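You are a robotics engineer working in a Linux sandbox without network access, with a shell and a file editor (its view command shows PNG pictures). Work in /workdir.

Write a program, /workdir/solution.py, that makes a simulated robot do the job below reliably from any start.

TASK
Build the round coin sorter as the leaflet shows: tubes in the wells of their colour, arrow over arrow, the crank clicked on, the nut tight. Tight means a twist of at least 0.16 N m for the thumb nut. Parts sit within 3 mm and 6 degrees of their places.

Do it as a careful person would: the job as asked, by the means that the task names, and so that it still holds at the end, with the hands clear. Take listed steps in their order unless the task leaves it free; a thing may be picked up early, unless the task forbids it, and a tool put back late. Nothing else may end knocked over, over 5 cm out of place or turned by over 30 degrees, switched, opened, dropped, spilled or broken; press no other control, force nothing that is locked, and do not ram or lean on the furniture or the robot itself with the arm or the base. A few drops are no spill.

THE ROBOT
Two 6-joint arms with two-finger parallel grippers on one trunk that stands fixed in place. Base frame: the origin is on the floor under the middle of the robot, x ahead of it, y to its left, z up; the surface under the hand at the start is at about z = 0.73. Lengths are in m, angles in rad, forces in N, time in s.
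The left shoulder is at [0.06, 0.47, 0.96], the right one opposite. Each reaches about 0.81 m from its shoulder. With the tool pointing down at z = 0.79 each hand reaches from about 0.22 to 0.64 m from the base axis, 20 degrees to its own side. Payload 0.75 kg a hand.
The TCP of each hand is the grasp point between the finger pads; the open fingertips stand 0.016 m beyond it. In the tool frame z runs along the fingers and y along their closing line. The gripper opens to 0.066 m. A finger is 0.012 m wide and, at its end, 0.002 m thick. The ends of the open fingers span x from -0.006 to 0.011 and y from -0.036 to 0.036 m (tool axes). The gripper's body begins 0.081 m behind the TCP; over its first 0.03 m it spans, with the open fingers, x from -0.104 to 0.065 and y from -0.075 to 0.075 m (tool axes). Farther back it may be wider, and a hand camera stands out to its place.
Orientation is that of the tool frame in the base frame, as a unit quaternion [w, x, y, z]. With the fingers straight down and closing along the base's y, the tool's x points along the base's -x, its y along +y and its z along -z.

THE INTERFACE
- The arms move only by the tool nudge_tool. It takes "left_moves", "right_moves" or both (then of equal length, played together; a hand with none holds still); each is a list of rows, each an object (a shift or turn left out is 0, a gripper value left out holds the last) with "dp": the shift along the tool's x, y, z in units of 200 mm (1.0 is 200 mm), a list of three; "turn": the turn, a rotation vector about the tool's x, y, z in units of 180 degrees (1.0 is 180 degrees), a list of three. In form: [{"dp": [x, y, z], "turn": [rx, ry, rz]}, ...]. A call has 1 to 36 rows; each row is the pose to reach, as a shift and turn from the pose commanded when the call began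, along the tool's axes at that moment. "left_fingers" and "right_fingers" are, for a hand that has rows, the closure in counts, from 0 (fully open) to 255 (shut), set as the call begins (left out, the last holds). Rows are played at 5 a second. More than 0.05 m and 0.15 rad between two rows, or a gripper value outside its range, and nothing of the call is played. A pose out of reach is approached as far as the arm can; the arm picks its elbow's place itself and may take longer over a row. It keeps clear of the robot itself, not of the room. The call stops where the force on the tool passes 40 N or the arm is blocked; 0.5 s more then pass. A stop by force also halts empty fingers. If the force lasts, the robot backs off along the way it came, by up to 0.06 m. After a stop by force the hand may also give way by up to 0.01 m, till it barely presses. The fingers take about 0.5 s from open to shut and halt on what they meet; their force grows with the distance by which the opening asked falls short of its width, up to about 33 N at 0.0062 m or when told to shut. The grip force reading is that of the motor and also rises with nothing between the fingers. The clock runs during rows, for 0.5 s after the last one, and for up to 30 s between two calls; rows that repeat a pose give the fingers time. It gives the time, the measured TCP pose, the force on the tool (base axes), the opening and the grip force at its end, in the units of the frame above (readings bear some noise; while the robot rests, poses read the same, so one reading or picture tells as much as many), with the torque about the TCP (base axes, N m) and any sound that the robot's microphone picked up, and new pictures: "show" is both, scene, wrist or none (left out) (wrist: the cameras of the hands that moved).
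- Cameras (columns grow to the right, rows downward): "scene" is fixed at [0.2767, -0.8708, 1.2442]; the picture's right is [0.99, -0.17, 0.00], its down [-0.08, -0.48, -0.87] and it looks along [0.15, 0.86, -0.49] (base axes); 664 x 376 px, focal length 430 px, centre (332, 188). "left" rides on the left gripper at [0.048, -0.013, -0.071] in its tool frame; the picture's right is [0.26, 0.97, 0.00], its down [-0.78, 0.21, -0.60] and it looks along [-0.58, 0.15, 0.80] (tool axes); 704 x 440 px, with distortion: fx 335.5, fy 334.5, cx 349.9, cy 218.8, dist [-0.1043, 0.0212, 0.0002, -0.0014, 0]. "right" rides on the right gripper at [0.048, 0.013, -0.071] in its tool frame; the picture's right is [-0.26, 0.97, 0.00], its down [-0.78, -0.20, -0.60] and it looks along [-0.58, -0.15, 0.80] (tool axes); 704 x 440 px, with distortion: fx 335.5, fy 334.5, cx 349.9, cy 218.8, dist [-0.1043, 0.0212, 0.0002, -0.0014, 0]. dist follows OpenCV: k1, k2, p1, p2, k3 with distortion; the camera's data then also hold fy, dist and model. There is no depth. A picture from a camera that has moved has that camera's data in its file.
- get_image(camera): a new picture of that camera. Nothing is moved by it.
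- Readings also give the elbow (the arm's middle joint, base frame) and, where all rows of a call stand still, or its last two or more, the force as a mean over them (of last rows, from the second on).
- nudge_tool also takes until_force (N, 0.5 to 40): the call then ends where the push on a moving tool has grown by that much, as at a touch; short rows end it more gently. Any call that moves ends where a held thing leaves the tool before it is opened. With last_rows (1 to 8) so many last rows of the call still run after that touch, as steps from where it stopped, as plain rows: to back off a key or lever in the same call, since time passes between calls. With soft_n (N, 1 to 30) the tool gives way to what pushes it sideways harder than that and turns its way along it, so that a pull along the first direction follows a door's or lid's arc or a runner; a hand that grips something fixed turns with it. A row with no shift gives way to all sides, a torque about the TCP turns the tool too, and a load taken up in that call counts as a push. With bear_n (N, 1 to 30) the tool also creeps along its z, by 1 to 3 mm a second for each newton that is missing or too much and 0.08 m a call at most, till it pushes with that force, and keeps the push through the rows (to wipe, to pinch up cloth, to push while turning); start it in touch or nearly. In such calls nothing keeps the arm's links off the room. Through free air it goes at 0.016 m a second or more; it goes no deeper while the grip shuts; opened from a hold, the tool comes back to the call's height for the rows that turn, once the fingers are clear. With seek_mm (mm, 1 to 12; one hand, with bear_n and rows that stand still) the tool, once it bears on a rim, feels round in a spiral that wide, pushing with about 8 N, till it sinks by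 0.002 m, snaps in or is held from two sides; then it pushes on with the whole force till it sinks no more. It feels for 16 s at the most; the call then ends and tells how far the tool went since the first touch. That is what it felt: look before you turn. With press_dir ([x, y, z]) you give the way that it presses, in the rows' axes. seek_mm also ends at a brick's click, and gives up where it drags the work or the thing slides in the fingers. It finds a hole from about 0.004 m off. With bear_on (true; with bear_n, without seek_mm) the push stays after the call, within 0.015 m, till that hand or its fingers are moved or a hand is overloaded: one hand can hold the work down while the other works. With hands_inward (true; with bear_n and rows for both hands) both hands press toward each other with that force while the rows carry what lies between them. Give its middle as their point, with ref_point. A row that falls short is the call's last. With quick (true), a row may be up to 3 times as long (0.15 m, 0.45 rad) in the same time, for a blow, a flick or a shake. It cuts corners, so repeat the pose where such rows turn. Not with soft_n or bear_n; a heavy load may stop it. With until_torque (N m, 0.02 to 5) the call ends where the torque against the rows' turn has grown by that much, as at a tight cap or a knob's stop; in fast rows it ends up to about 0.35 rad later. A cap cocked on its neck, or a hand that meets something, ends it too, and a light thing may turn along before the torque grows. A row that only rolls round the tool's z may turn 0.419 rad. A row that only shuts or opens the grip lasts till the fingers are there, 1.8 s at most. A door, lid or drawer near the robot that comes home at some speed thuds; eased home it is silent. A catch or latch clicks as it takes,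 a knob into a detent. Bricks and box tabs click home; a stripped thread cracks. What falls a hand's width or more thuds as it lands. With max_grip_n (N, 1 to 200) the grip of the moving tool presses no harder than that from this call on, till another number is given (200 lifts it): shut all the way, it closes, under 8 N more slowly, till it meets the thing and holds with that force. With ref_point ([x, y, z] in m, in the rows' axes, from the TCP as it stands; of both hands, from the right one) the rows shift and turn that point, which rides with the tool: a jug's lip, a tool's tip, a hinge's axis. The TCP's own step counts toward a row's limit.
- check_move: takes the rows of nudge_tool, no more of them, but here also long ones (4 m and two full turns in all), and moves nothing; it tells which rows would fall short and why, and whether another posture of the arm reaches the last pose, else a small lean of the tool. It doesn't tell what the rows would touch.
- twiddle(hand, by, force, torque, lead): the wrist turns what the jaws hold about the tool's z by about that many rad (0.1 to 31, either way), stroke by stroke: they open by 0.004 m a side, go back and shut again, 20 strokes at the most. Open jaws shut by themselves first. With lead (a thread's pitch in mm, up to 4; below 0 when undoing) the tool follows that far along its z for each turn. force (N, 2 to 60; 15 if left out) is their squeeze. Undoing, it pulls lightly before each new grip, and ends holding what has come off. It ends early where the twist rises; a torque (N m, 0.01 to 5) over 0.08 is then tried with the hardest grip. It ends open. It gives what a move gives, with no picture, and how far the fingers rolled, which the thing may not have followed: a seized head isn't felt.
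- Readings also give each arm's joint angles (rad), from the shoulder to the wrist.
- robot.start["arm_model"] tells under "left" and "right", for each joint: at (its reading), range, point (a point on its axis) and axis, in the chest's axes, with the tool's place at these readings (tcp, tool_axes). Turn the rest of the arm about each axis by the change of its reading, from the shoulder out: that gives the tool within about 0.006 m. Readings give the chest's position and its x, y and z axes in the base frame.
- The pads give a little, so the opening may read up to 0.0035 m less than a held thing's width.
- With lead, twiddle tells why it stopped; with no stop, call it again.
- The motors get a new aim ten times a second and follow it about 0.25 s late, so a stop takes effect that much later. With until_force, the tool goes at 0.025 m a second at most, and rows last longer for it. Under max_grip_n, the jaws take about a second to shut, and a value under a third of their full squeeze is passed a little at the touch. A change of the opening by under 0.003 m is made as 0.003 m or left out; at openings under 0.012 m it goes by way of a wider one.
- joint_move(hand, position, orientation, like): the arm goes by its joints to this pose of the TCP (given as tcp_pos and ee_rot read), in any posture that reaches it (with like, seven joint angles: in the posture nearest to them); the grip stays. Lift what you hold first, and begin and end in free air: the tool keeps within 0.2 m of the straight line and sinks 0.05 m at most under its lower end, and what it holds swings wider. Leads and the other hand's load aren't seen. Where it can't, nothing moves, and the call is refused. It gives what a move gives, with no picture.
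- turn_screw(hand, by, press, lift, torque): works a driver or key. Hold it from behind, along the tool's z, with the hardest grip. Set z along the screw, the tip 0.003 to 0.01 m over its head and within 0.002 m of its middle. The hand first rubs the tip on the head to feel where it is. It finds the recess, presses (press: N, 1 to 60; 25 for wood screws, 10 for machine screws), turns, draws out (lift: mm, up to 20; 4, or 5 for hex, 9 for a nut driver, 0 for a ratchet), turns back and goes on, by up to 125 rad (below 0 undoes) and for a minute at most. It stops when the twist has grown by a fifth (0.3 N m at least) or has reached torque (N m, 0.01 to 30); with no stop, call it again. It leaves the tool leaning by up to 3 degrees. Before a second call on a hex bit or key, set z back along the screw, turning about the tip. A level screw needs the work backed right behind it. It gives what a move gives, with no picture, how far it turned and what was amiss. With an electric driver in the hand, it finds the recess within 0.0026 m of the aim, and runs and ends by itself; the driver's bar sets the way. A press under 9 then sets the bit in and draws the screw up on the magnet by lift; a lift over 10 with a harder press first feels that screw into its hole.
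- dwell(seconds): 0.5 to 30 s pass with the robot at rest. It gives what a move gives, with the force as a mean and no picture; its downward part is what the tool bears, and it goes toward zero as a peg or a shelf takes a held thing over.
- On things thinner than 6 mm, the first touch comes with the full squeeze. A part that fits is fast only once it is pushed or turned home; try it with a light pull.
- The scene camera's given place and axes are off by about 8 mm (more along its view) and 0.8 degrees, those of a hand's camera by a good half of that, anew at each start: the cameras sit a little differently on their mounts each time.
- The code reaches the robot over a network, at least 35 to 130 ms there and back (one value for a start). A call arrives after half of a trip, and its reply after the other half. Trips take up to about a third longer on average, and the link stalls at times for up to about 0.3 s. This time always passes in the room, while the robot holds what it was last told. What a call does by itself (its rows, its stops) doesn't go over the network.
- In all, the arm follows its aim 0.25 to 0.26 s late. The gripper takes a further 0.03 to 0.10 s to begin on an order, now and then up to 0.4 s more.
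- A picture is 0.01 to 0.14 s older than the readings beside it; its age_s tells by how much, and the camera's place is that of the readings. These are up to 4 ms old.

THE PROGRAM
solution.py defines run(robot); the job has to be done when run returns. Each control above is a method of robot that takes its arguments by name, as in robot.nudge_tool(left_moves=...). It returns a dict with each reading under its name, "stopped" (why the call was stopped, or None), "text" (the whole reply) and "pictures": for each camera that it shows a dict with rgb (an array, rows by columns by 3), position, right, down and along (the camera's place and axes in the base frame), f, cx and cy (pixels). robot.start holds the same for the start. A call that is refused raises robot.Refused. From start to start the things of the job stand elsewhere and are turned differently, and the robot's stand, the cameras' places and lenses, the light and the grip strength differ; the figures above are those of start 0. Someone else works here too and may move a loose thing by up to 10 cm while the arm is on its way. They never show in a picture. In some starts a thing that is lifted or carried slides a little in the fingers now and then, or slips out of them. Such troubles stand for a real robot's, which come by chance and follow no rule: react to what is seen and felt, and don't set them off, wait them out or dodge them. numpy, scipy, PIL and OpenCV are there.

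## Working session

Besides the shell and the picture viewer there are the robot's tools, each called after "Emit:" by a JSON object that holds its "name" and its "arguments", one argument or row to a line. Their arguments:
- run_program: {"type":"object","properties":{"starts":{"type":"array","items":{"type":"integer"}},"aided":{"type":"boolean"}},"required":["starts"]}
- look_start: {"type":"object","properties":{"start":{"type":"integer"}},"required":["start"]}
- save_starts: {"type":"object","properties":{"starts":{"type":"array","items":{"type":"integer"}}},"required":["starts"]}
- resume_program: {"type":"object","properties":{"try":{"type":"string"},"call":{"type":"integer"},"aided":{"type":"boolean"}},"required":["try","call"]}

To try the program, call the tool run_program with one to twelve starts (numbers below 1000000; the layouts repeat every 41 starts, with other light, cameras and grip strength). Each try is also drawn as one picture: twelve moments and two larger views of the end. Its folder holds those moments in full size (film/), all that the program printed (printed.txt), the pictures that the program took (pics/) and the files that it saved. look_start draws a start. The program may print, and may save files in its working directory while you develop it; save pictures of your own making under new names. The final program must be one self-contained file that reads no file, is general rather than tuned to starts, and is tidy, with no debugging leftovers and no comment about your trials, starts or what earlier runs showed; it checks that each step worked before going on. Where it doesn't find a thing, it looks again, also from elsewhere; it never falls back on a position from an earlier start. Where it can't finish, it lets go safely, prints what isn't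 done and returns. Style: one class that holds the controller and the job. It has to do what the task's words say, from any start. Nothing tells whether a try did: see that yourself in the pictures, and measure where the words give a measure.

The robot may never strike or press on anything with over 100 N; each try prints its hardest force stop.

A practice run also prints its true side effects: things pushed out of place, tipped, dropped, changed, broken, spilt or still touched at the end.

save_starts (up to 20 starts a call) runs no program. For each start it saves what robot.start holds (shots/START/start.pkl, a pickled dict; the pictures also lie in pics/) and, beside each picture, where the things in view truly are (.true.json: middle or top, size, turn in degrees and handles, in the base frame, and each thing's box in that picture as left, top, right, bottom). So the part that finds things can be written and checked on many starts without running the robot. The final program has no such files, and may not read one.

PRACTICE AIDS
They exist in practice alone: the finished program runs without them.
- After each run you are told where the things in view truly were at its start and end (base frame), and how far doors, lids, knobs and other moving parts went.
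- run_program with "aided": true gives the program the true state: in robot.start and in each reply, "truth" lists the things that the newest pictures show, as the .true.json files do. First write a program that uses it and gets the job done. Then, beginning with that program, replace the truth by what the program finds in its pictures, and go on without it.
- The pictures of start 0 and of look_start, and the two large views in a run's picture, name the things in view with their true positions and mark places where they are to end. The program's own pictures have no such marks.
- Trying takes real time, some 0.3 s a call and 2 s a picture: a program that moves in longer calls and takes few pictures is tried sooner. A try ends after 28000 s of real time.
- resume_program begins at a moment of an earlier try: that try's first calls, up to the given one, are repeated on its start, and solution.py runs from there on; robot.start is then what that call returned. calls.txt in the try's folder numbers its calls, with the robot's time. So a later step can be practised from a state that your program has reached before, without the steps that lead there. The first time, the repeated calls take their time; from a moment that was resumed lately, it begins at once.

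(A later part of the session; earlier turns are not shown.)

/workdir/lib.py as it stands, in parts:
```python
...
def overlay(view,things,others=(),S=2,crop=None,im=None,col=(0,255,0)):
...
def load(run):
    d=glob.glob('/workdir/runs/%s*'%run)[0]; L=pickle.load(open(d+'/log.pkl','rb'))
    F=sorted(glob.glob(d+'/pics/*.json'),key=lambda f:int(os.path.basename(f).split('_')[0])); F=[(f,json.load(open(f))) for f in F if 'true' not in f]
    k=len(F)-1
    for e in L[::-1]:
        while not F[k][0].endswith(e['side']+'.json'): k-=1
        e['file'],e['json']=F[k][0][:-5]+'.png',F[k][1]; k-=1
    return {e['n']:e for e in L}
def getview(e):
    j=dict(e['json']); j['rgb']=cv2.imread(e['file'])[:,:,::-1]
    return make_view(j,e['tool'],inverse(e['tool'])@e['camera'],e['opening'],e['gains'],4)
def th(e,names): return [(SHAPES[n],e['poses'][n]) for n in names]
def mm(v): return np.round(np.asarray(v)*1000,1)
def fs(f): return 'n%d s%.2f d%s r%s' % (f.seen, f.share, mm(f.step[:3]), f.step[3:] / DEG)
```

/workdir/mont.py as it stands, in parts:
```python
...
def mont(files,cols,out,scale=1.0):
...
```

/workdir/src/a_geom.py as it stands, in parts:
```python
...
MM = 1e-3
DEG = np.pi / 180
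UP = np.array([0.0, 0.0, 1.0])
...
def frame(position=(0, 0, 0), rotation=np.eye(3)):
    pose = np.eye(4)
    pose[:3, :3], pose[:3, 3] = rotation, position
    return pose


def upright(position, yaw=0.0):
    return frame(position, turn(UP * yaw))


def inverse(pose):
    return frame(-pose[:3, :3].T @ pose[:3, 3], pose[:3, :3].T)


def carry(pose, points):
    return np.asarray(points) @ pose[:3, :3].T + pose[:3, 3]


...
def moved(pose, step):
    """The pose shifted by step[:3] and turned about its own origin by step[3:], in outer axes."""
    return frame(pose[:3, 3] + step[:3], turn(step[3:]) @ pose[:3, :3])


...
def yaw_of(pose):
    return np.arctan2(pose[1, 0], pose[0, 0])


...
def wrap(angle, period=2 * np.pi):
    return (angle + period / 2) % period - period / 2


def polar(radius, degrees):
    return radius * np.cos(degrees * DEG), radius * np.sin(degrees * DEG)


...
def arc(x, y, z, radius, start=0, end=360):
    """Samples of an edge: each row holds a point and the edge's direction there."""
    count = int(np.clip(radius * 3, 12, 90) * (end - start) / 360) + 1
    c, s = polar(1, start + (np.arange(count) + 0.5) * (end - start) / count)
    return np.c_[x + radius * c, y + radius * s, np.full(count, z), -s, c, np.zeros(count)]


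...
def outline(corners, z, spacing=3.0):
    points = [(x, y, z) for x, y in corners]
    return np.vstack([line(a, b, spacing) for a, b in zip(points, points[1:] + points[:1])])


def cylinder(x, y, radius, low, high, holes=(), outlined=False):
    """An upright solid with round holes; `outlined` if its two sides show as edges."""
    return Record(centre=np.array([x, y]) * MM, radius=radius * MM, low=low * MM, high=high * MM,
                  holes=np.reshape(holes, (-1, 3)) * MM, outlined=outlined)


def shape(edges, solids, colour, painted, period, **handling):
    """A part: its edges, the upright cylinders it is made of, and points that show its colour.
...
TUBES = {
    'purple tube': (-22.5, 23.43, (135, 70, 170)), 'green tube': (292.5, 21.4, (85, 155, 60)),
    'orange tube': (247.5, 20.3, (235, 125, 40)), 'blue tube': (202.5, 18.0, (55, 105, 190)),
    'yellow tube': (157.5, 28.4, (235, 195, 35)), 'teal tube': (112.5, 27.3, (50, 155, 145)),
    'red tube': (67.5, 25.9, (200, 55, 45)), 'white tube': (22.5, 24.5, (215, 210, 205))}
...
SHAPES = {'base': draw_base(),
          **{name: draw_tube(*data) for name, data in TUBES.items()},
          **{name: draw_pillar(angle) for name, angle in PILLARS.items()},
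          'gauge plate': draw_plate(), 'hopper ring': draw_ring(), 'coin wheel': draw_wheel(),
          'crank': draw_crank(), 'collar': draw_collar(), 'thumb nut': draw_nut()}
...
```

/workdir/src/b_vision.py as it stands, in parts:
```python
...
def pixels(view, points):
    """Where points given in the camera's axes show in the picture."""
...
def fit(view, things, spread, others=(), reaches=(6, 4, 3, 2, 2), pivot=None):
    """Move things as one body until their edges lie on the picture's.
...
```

View /workdir/runs/013_start0/film.png

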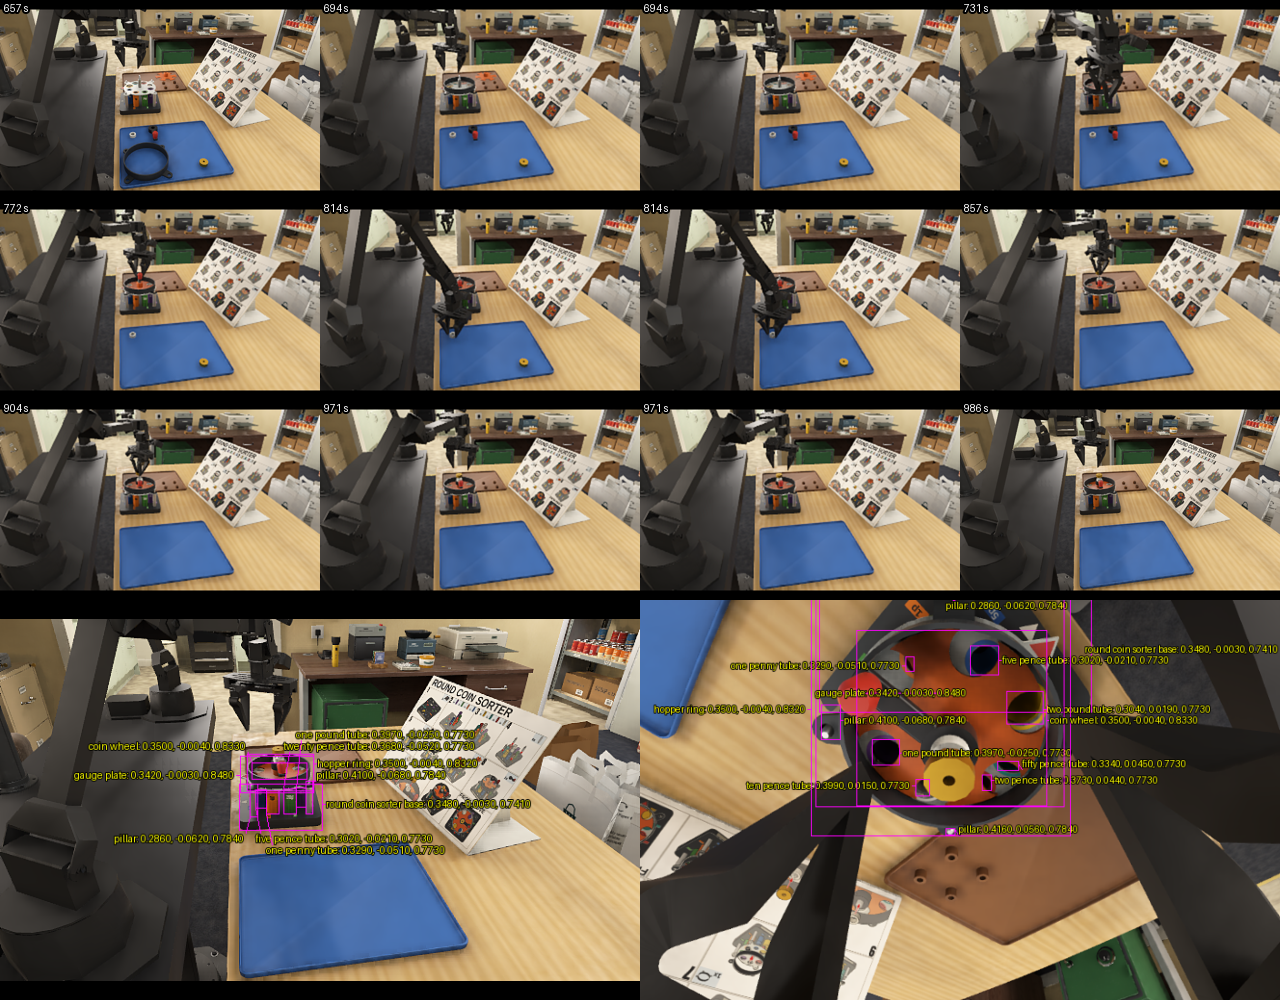

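```bash
cd /workdir && ls runs/003_start0/pics/*.png runs/004_start0/pics/*.png | tr '\n' ' '; cat mont.py; python3 -c "
import cv2,glob,numpy as np
F=sorted(glob.glob('runs/003_start0/pics/*.png'))
ims=[cv2.putText(cv2.resize(cv2.imread(f),(352,220)),f[-13:],(5,20),0,.6,(0,255,0),2) for f in F]
while len(ims)%5: ims.append(ims[0]*0)
cv2.imwrite('v/m.png',np.vstack([np.hstack(ims[i:i+5]) for i in range(0,len(ims),5)]))"
```

```text
runs/003_start0/pics/000_left.png runs/003_start0/pics/000_right.png runs/003_start0/pics/000_scene.png runs/003_start0/pics/001_left.png runs/003_start0/pics/002_right.png runs/003_start0/pics/003_right.png runs/003_start0/pics/005_right.png runs/003_start0/pics/006_right.png runs/003_start0/pics/007_right.png runs/003_start0/pics/008_right.png runs/003_start0/pics/010_right.png runs/003_start0/pics/011_right.png runs/003_start0/pics/012_right.png runs/003_start0/pics/014_right.png runs/003_start0/pics/015_right.png runs/003_start0/pics/016_right.png runs/003_start0/pics/018_right.png runs/003_start0/pics/019_left.png runs/003_start0/pics/020_left.png runs/003_start0/pics/022_left.png runs/004_start0/pics/000_left.png runs/004_start0/pics/000_right.png runs/004_start0/pics/000_scene.png runs/004_start0/pics/002_right.png runs/004_start0/pics/003_right.png runs/004_start0/pics/005_right.png runs/004_start0/pics/006_right.png runs/004_start0/pics/007_right.png runs/004_start0/pics/008_right.png runs/004_start0/pics/010_right.png runs/004_start0/pics/011_right.png runs/004_start0/pics/012_right.png runs/004_start0/pics/014_right.png runs/004_start0/pics/015_right.png runs/004_start0/pics/016_right.png runs/004_start0/pics/018_right.png runs/004_start0/pics/019_right.png runs/004_start0/pics/020_right.png runs/004_start0/pics/022_right.png runs/004_start0/pics/023_right.png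 runs/004_start0/pics/024_right.png runs/004_start0/pics/026_right.png runs/004_start0/pics/027_right.png runs/004_start0/pics/029_right.png runs/004_start0/pics/030_right.png runs/004_start0/pics/032_right.png runs/004_start0/pics/033_right.png runs/004_start0/pics/034_right.png runs/004_start0/pics/036_right.png runs/004_start0/pics/037_right.png runs/004_start0/pics/039_right.png runs/004_start0/pics/040_right.png runs/004_start0/pics/042_right.png runs/004_start0/pics/043_right.png runs/004_start0/pics/044_right.png runs/004_start0/pics/046_right.png runs/004_start0/pics/047_right.png runs/004_start0/pics/049_right.png runs/004_start0/pics/050_right.png runs/004_start0/pics/051_right.png runs/004_start0/pics/053_right.png runs/004_start0/pics/054_right.png runs/004_start0/pics/057_left.png runs/004_start0/pics/058_left.png runs/004_start0/pics/059_left.png runs/004_start0/pics/061_left.png runs/004_start0/pics/062_left.png runs/004_start0/pics/063_left.png runs/004_start0/pics/065_left.png runs/004_start0/pics/066_left.png runs/004_start0/pics/067_left.png runs/004_start0/pics/069_left.png runs/004_start0/pics/070_left.png runs/004_start0/pics/071_left.png runs/004_start0/pics/073_left.png runs/004_start0/pics/074_left.png runs/004_start0/pics/075_left.png runs/004_start0/pics/077_left.png runs/004_start0/pics/078_left.png runs/004_start0/pics/079_left.png runs/004_start0/pics/080_left.png runs/004_start0/pics/082_left.png runs/004_start0/pics/083_left.png runs/004_start0/pics/084_left.png runs/004_start0/pics/085_left.png runs/004_start0/pics/087_left.png import sys,cv2,numpy as np
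def mont(files,cols,out,scale=1.0):
    ims=[cv2.imread(f) if isinstance(f,str) else f for f in files]
    ims=[cv2.resize(i,None,fx=scale,fy=scale,interpolation=cv2.INTER_AREA if scale<1 else cv2.INTER_CUBIC) for i in ims]
    h=max(i.shape[0] for i in ims);w=max(i.shape[1] for i in ims)
    rows=(len(ims)+cols-1)//cols
    M=np.zeros((rows*h,cols*w,3),np.uint8)
    for k,i in enumerate(ims):
        M[k//cols*h:k//cols*h+i.shape[0],k%cols*w:k%cols*w+i.shape[1]]=i
    cv2.imwrite(out,M)
if __name__=='__main__':
    mont(sys.argv[4:],int(sys.argv[1]),sys.argv[3],float(sys.argv[2]))
```

View /workdir/v/m.png

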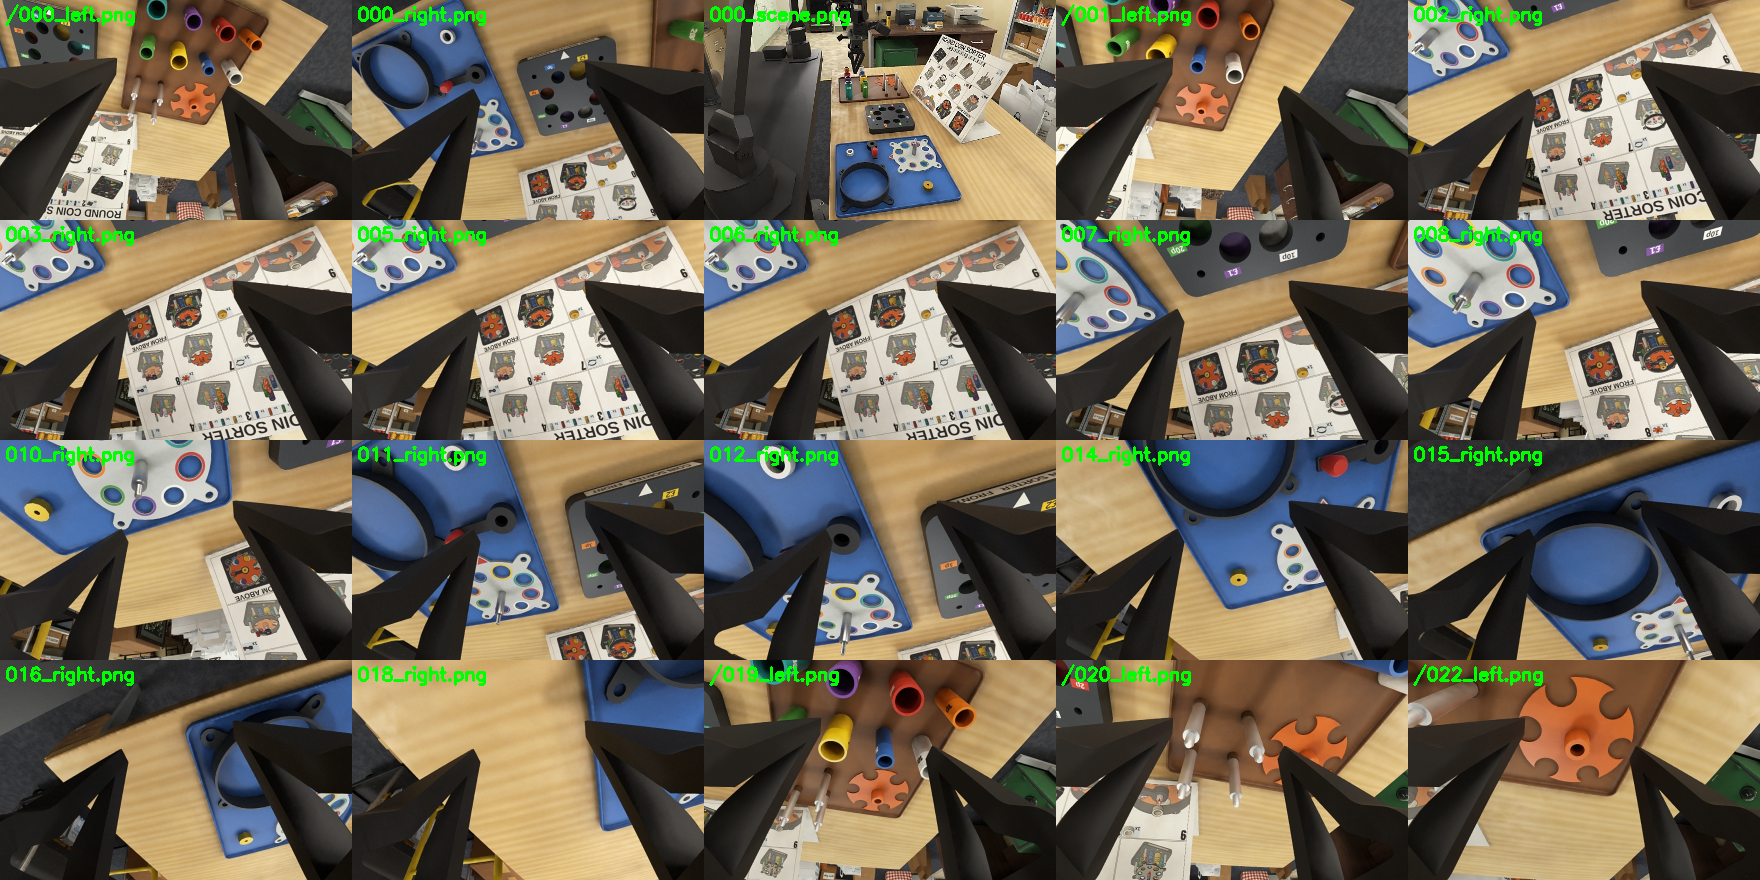

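```bash
cd /workdir && python3 -c "
import cv2,glob,numpy as np
from mont import mont
a=cv2.imread('runs/003_start0/pics/003_right.png')[::-1,::-1][0:420,0:480]
b=cv2.imread('runs/003_start0/pics/008_right.png')[::-1,::-1][0:240,150:400]
c=cv2.imread('runs/003_start0/pics/000_scene.png')[50:260,400:600]
mont([cv2.resize(a,None,fx=2.2,fy=2.2,interpolation=cv2.INTER_CUBIC),cv2.resize(b,None,fx=3.8,fy=3.8,interpolation=cv2.INTER_CUBIC)],2,'v/m.png')"
```

```text
(no output)
```

View /workdir/v/m.png

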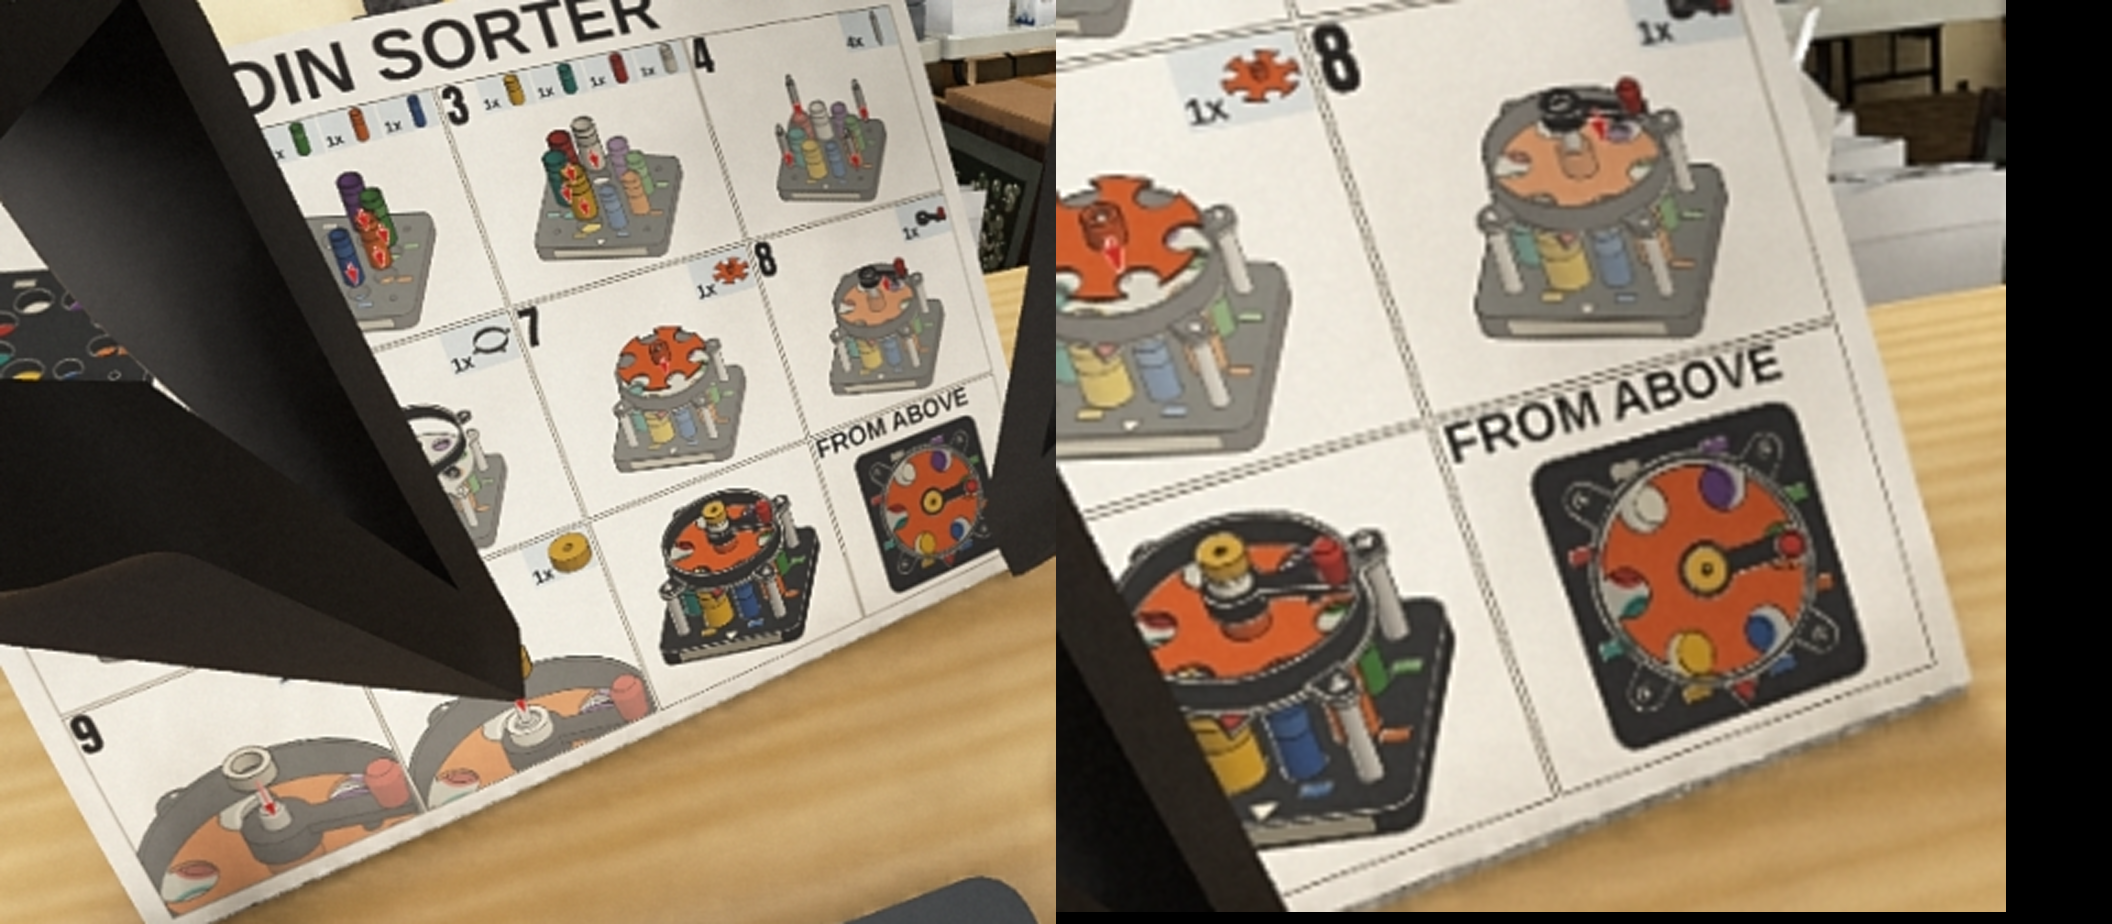

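```bash
cd /workdir && cat > t4.py <<'E'
from lib import *
L=load('012'); print([(n,e['by'],e['side'],e['held']) for n,e in L.items()])
ims=[]
for n,e in L.items():
    if n>405:
        v=getview(e); p=e['poses']['coin wheel'] if e['held']!='coin wheel' else e['tool']@e['grip']
        if e['by'].startswith('look_at/inspect'): p=e['poses']['gauge plate']@frame(UP*4*MM)
        uv=pixels(v,carry(inverse(v.camera)@p,np.array([0,0,15*MM]))).astype(int)
        im=cv2.imread(e['file']); uv=np.clip(uv,60,[644,380])
        ims.append(cv2.resize(im[uv[1]-60:uv[1]+60,uv[0]-60:uv[0]+60],None,fx=5,fy=5,interpolation=cv2.INTER_CUBIC))
mont(ims,3,'v/m.png')
E
python3 t4.py
```

```text
[(399, 'pick/mount', 'right', None), (405, 'insert/mount', 'right', 'hopper ring'), (419, 'look_at/inspect', 'right', None), (422, 'pick/mount', 'left', None), (430, 'insert/mount', 'left', 'coin wheel'), (445, 'look_at/inspect', 'left', None), (448, 'pick/mount', 'right', None)]
```

View /workdir/v/m.png

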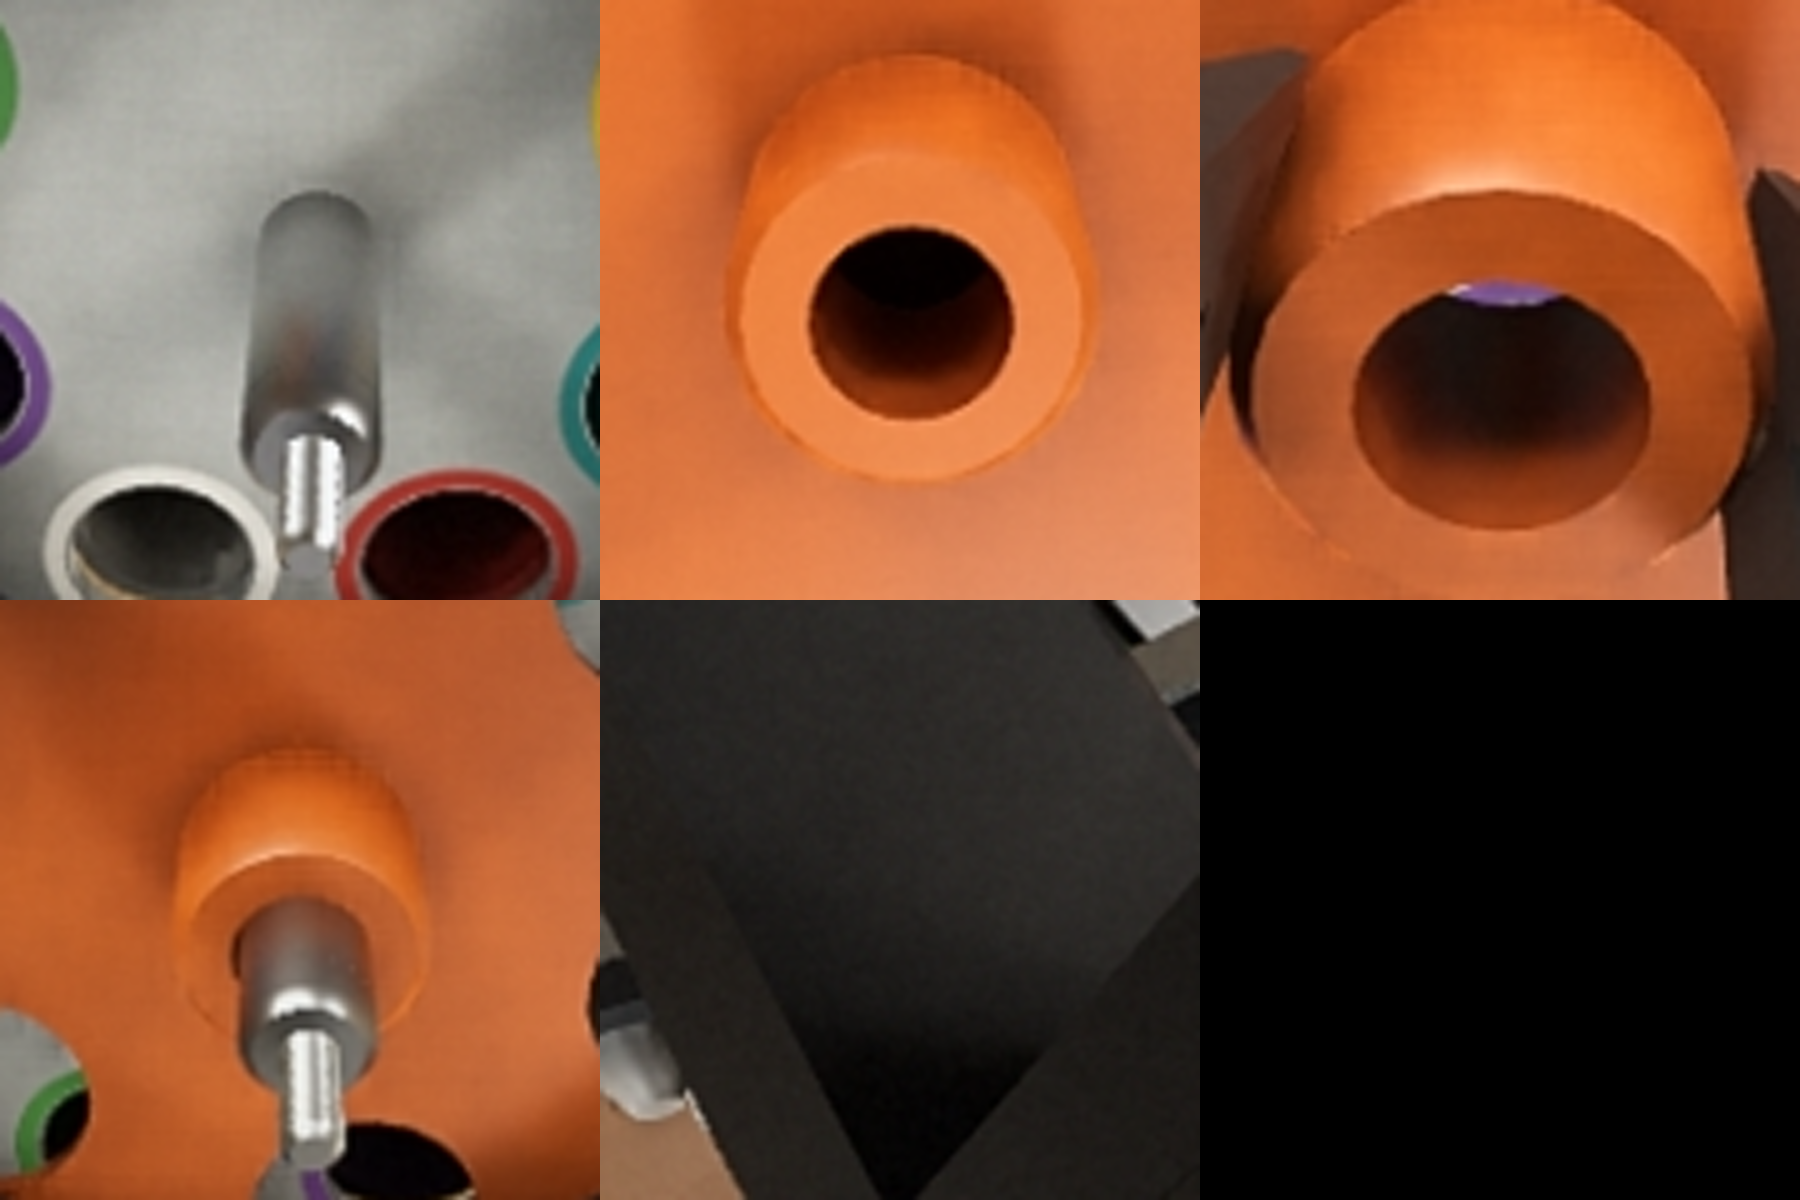

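```bash
cd /workdir && grep 'chest axes' runs/013_start0/printed.txt | grep stopped | awk '{print $NF}'; cat > t4.py <<'E'
from lib import *
L=load('013'); print([(n,e['by'],e['side'],e['held']) for n,e in L.items()])
spread = np.r_[1 * MM, 1 * MM, 4 * MM, 1 * DEG, 1 * DEG, 5 * DEG]
ims=[]
for n in (486,506,563):
    e=L[n]; v=getview(e)
    pl=e['poses']['gauge plate']
    f=fit(v,th(e,[k for k in e['built'] if k not in TUBES and k not in('crank','collar')]),np.r_[2*MM,2*MM,2*MM,.002,.002,.02],th(e,TUBES)); print(n,'sorter',fs(f))
    pl=moved(frame(e['poses']['base'][:3,3]),f.step)@inverse(frame(e['poses']['base'][:3,3]))@pl
    im=None
    for name,hs in (('crank',(80,84,88,92)),('collar',(98,102,106,110)),('thumb nut',(112,116,120))):
        if n==486 and name!='crank' or n==506 and name=='thumb nut': continue
        best=None
        for h in hs:
            g=fit(v,[(SHAPES[name],pl@frame(UP*(h-64)*MM))],spread)
            print(n,name,h,fs(g),mm((inverse(pl)@g.pose)[:3,3])+[0,0,64])
            if best is None or g.share>best.share: best=g
        im=overlay(v,[(SHAPES[name],best.pose)],S=4,im=im)
    uv=(4*pixels(v,carry(inverse(v.camera)@pl,np.array([0,-.02,45*MM])))).astype(int); uv=np.maximum(uv,330)
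    ims.append(im[uv[1]-330:uv[1]+330,uv[0]-330:uv[0]+330])
mont(ims,3,'v/m.png')
E
python3 t4.py
```

```text
-0.005506460219367626
-0.00749492877405622
-0.007714106945316712
0.029589997855364647
[(448, 'pick/mount', 'right', None), (450, 'look_at/search', 'right', None), (452, 'pick/mount', 'right', None), (467, 'insert/mount', 'right', 'crank'), (486, 'look_at/inspect', 'right', None), (488, 'pick/mount', 'right', None), (500, 'insert/mount', 'right', 'collar'), (506, 'look_at/inspect', 'right', None), (508, 'pick/mount', 'right', None), (516, 'insert/mount', 'right', 'thumb nut'), (528, 'insert/mount', 'right', 'thumb nut'), (543, 'insert/mount', 'right', 'thumb nut'), (551, 'insert/mount', 'right', 'thumb nut'), (557, 'screw_on/mount', 'right', 'thumb nut'), (563, 'look_at/inspect', 'right', None)]
486 sorter n865 s0.74 d[ 0.6 -0.  -0.4] r[ 0.01 -0.16 -0.07]
486 crank 80 n183 s0.66 d[-0.1  0.1  6.9] r[-0.18 -0.33  0.32] [ 0.   0.1 86.9]
486 crank 84 n183 s0.66 d[-0.1  0.1  3. ] r[-0.22 -0.34  0.31] [-0.1  0.1 87. ]
486 crank 88 n183 s0.66 d[-0.   0.1 -1.1] r[-0.18 -0.36  0.32] [ 0.   0.1 86.9]
486 crank 92 n183 s0.66 d[-0.1  0.1 -5. ] r[-0.24 -0.32  0.3 ] [-0.1  0.1 87. ]
506 sorter n856 s0.76 d[ 0.6 -0.2 -0.2] r[ 0.02 -0.16  0.08]
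506 crank 80 n182 s0.44 d[-0.1 -0.7  5.1] r[-1.36 -0.92  1.22] [ 0.  -0.7 85.1]
506 crank 84 n182 s0.60 d[-0.   0.1  3.1] r[-0.11 -0.29  0.31] [ 0.   0.1 87.1]
506 crank 88 n182 s0.60 d[-0.1  0.1 -0.9] r[-0.17 -0.29  0.27] [-0.1  0.1 87.1]
506 crank 92 n182 s0.60 d[-0.   0.1 -4.9] r[-0.13 -0.29  0.3 ] [-0.1  0.1 87.1]
506 collar 98 n86 s0.44 d[-0.7 -0.6 -1.3] r[ 0.66 -1.23 -0.03] [-0.7 -0.7 96.7]
506 collar 102 n86 s0.91 d[-0.2 -0.1  2.1] r[ 0.16 -0.18 -0.  ] [ -0.1  -0.1 104.1]
506 collar 106 n86 s0.91 d[-0.2 -0.1 -1.9] r[ 0.14 -0.16 -0.  ] [ -0.2  -0.1 104.1]
506 collar 110 n86 s0.29 d[0.1 0.2 3.2] r[ 0.11 -0.26 -0.02] [  0.1   0.2 113.2]
563 sorter n864 s0.56 d[-0.6 -1.8 -0.3] r[ 0.15 -0.15  0.34]
563 crank 80 n184 s0.38 d[ 0.5 -0.6  5.6] r[-1.51 -0.4  -2.85] [ 0.6 -0.6 85.6]
563 crank 84 n183 s0.40 d[ 0.6 -0.6  1.2] r[-2.26  0.17 -2.09] [ 0.6 -0.6 85.2]
563 crank 88 n183 s0.58 d[ 0.1 -0.8 -0.8] r[-0.47 -0.31  4.08] [ 0.1 -0.8 87.3]
563 crank 92 n184 s0.57 d[-0.  -0.9 -4.6] r[-0.58 -0.2   4.01] [ 0.  -0.9 87.4]
563 collar 98 n86 s0.48 d[-0.9 -0.9  6.8] r[-0.23  0.3   0.03] [ -0.8  -0.9 104.8]
563 collar 102 n86 s0.48 d[-1.  -1.   3.3] r[-0.18  0.19  0.01] [ -1.   -1.  105.3]
563 collar 106 n86 s0.36 d[-1.2 -1.1  6.4] r[-0.34 -0.29 -0.03] [ -1.2  -1.1 112.4]
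563 collar 110 n86 s0.34 d[-1.3 -1.1  2.4] r[-0.24 -0.25 -0.02] [ -1.2  -1.1 112.4]
563 thumb nut 112 n83 s0.36 d[-0.6 -0.4 -1.5] r[-0.34 -0.17 -0.02] [ -0.6  -0.4 110.5]
563 thumb nut 116 n83 s0.81 d[0.1 0.3 3.3] r[-0.21  0.11  0.  ] [  0.1   0.3 119.3]
563 thumb nut 120 n83 s0.80 d[ 0.1  0.3 -0.6] r[-0.27  0.1   0.  ] [  0.1   0.3 119.4]
```

View /workdir/v/m.png

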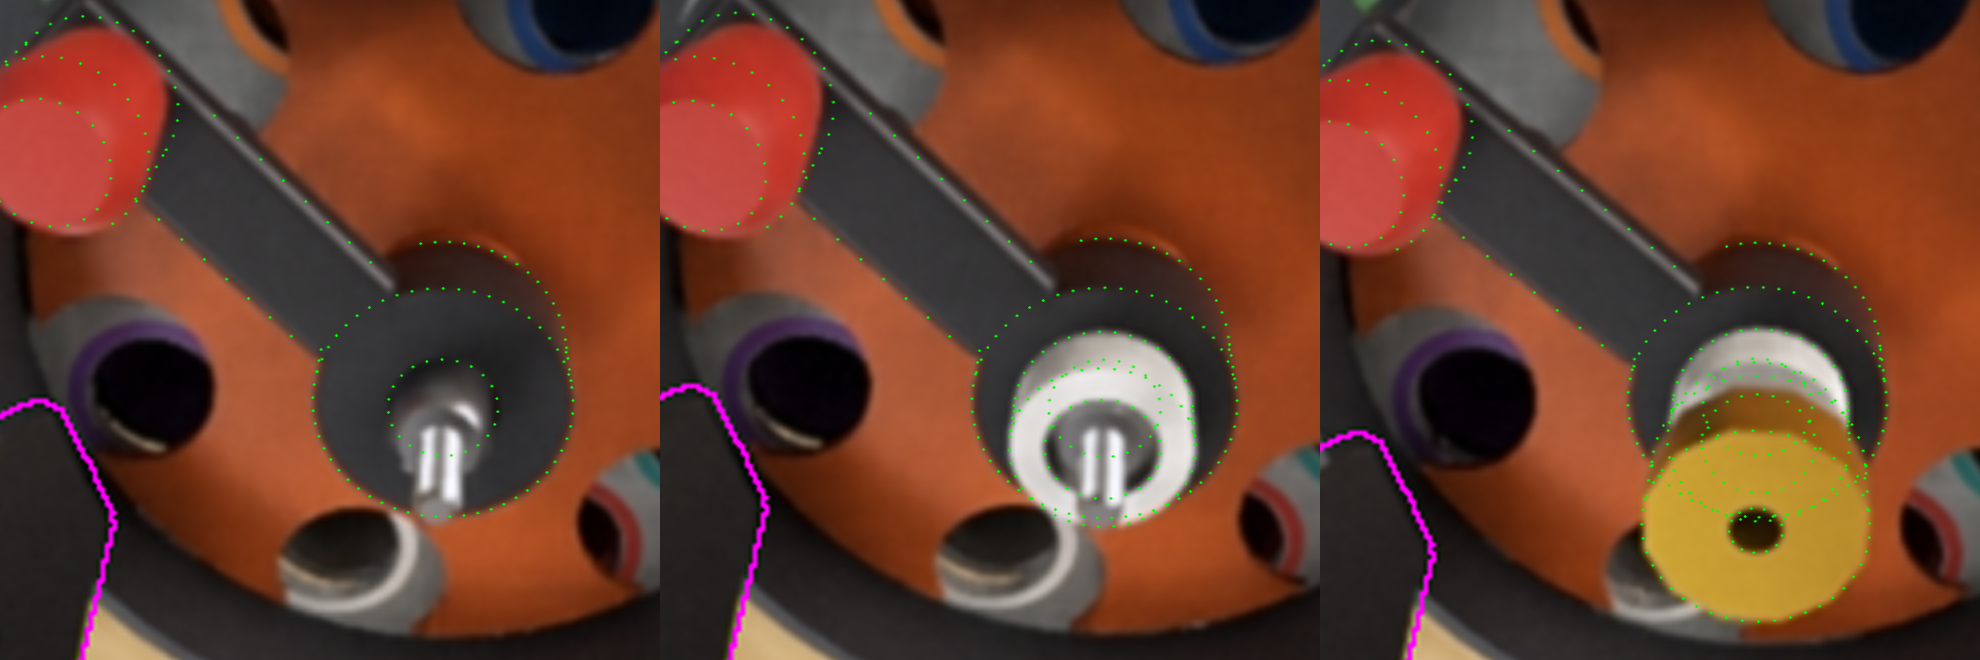

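```bash
cd /workdir && cat > t4.py <<'E'
from lib import *
L=load('013')
def nut(R,H,r):
    P=[polar(R,a) for a in range(0,360,30)]
    return shape([outline(P,H,1.0),arc(0,0,H,r),outline(P,0,1.0)],[cylinder(0,0,R-.35,0,H,[(0,0,r)],False)],(205,165,60),[arc(0,0,14,8.5)[::3]],30)
spread = np.r_[3 * MM, 3 * MM, 5 * MM, 3 * DEG, 3 * DEG, 5 * DEG]
ims=[]
for n in (508,516,551,557,563):
    e=L[n]; v=getview(e)
    p=e['poses']['thumb nut'] if n==508 else e['tool']@e['grip'] if n in(516,551) else e['poses']['gauge plate']@frame(UP*55.3*MM)
    for R,H in ((14,14),(14,13),(14,12),(14.3,14)):
        F=[fit(v,[(nut(R,H,3.25),p@upright((0,0,0),y*DEG))],spread,reaches=(10,7,5,3,2,2)) for y in range(0,30,5)]
        g=max(F,key=lambda f:f.share); print(n,R,H,fs(g),'top',mm(carry(g.pose,[0,0,H*MM])),'yaw',wrap(yaw_of(g.pose),30*DEG)/DEG, 'in tool', mm((inverse(v.tool)@g.pose)[:3,3]))
        if (R,H)==(14,14): ims.append(overlay(v,[(nut(R,H,3.25),g.pose)],S=4,crop=300))
mont(ims,3,'v/m.png')
E
python3 t4.py
```

```text
508 14 14 n83 s0.94 d[-0.6  1.9  0.7] r[ 0.36 -2.9   8.83] top [ 510.1 -428.1  747.7] yaw -1.1483843731449892 in tool [ 0.6  1.5 59.6]
508 14 13 n83 s0.92 d[-1.   1.8  2.1] r[ 0.44 -2.02 -0.55] top [ 509.9 -428.1  748.1] yaw -0.5588489795226066 in tool [ 1.   1.6 58.2]
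508 14 12 n84 s0.90 d[-1.4  1.7  3.5] r[ 0.13 -1.13  9.17] top [ 509.8 -428.2  748.5] yaw -0.8284853366415462 in tool [ 1.4  1.7 56.8]
508 14.3 14 n82 s0.93 d[ 0.2  2.2 -1.6] r[ 0.55 -2.66 -0.54] top [ 511.  -427.8  745.4] yaw -0.5522740629900943 in tool [-0.2  1.4 61.9]
516 14 14 n64 s0.83 d[ 1.9  1.2 -0.7] r[ 0.51 -3.25 -9.75] top [349.7  -0.7 902.1] yaw -3.287998270326028 in tool [-0.  -0.2 19.1]
516 14 13 n62 s0.92 d[1.2 1.1 0.9] r[ 0.06 -2.34  8.63] top [349.4  -0.9 902.8] yaw -4.883031035922189 in tool [ 0.6 -0.  17.4]
516 14 12 n61 s0.93 d[0.6 1.  2.5] r[ 0.34 -1.3   9.01] top [349.   -0.9 903.4] yaw -4.510401718181076 in tool [ 1.2  0.2 15.8]
516 14.3 14 n62 s0.87 d[ 2.7  1.3 -2.1] r[ 0.22 -3.06 -5.32] top [350.6  -0.6 900.7] yaw -3.853839149871217 in tool [-0.8 -0.5 20.5]
551 14 14 n62 s0.84 d[-0.1  0.2  0.3] r[ 0.69 -0.56  9.05] top [350.1  -0.4 908.2] yaw -4.272895488402467 in tool [-0.2 -0.1 19.2]
551 14 13 n62 s0.90 d[-0.7 -0.   2. ] r[ 0.43  0.53 -0.27] top [349.7  -0.5 908.9] yaw -3.589913821026199 in tool [ 0.4 -0.  17.6]
551 14 12 n60 s0.97 d[-1.3 -0.2  3.8] r[ 0.13  1.73 -0.15] top [349.3  -0.6 909.7] yaw -3.4655484629820936 in tool [ 1.2  0.2 15.8]
551 14.3 14 n61 s0.85 d[ 0.5  0.4 -0.9] r[  0.8   -0.14 -13.18] top [350.7  -0.2 907. ] yaw -1.5037026513384029 in tool [-0.9 -0.3 20.4]
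557 14 14 n75 s0.67 d[-0.7 -2.4  4.4] r[-14.23  15.61   6.32] top [353.    1.1 889.2] yaw -8.527424934089382 in tool [-6.1 -1.6 46.3]
557 14 13 n75 s0.68 d[-0.4 -2.2  5.3] r[-14.09  15.69   6.32] top [353.    1.1 889.2] yaw -8.504110915659982 in tool [-5.8 -1.6 45.4]
557 14 12 n75 s0.68 d[-0.2 -1.9  6.1] r[-13.88  15.68   5.86] top [352.9   1.  889.1] yaw -8.943631536404803 in tool [-5.5 -1.5 44.5]
557 14.3 14 n75 s0.67 d[-1.6 -3.3  2.2] r[-14.19  15.6    6.17] top [352.1   0.2 887. ] yaw -8.679771022663344 in tool [-7.1 -1.9 48.5]
563 14 14 n85 s0.88 d[ 0.9  0.  -2.5] r[ 3.39 -2.47  8.81] top [350.5  -0.9 883.2] yaw -9.71932702761149 in tool [-39.2 -16.8  80.9]
563 14 13 n85 s0.94 d[ 0.7 -0.4 -1.1] r[  2.85  -1.95 -10.29] top [350.3  -1.1 883.7] yaw -3.8007174877410024 in tool [-38.7 -16.8  79.4]
563 14 12 n85 s0.95 d[-0.3 -1.2  1.3] r[ 1.6  -0.98 -6.33] top [349.5  -1.7 885.1] yaw -4.811417822475669 in tool [-37.5 -16.4  77. ]
563 14.3 14 n85 s0.88 d[ 2.1  1.  -5. ] r[ 2.99 -2.23  9.14] top [351.7   0.1 880.8] yaw -9.381072477854412 in tool [-40.6 -17.2  83.3]
```

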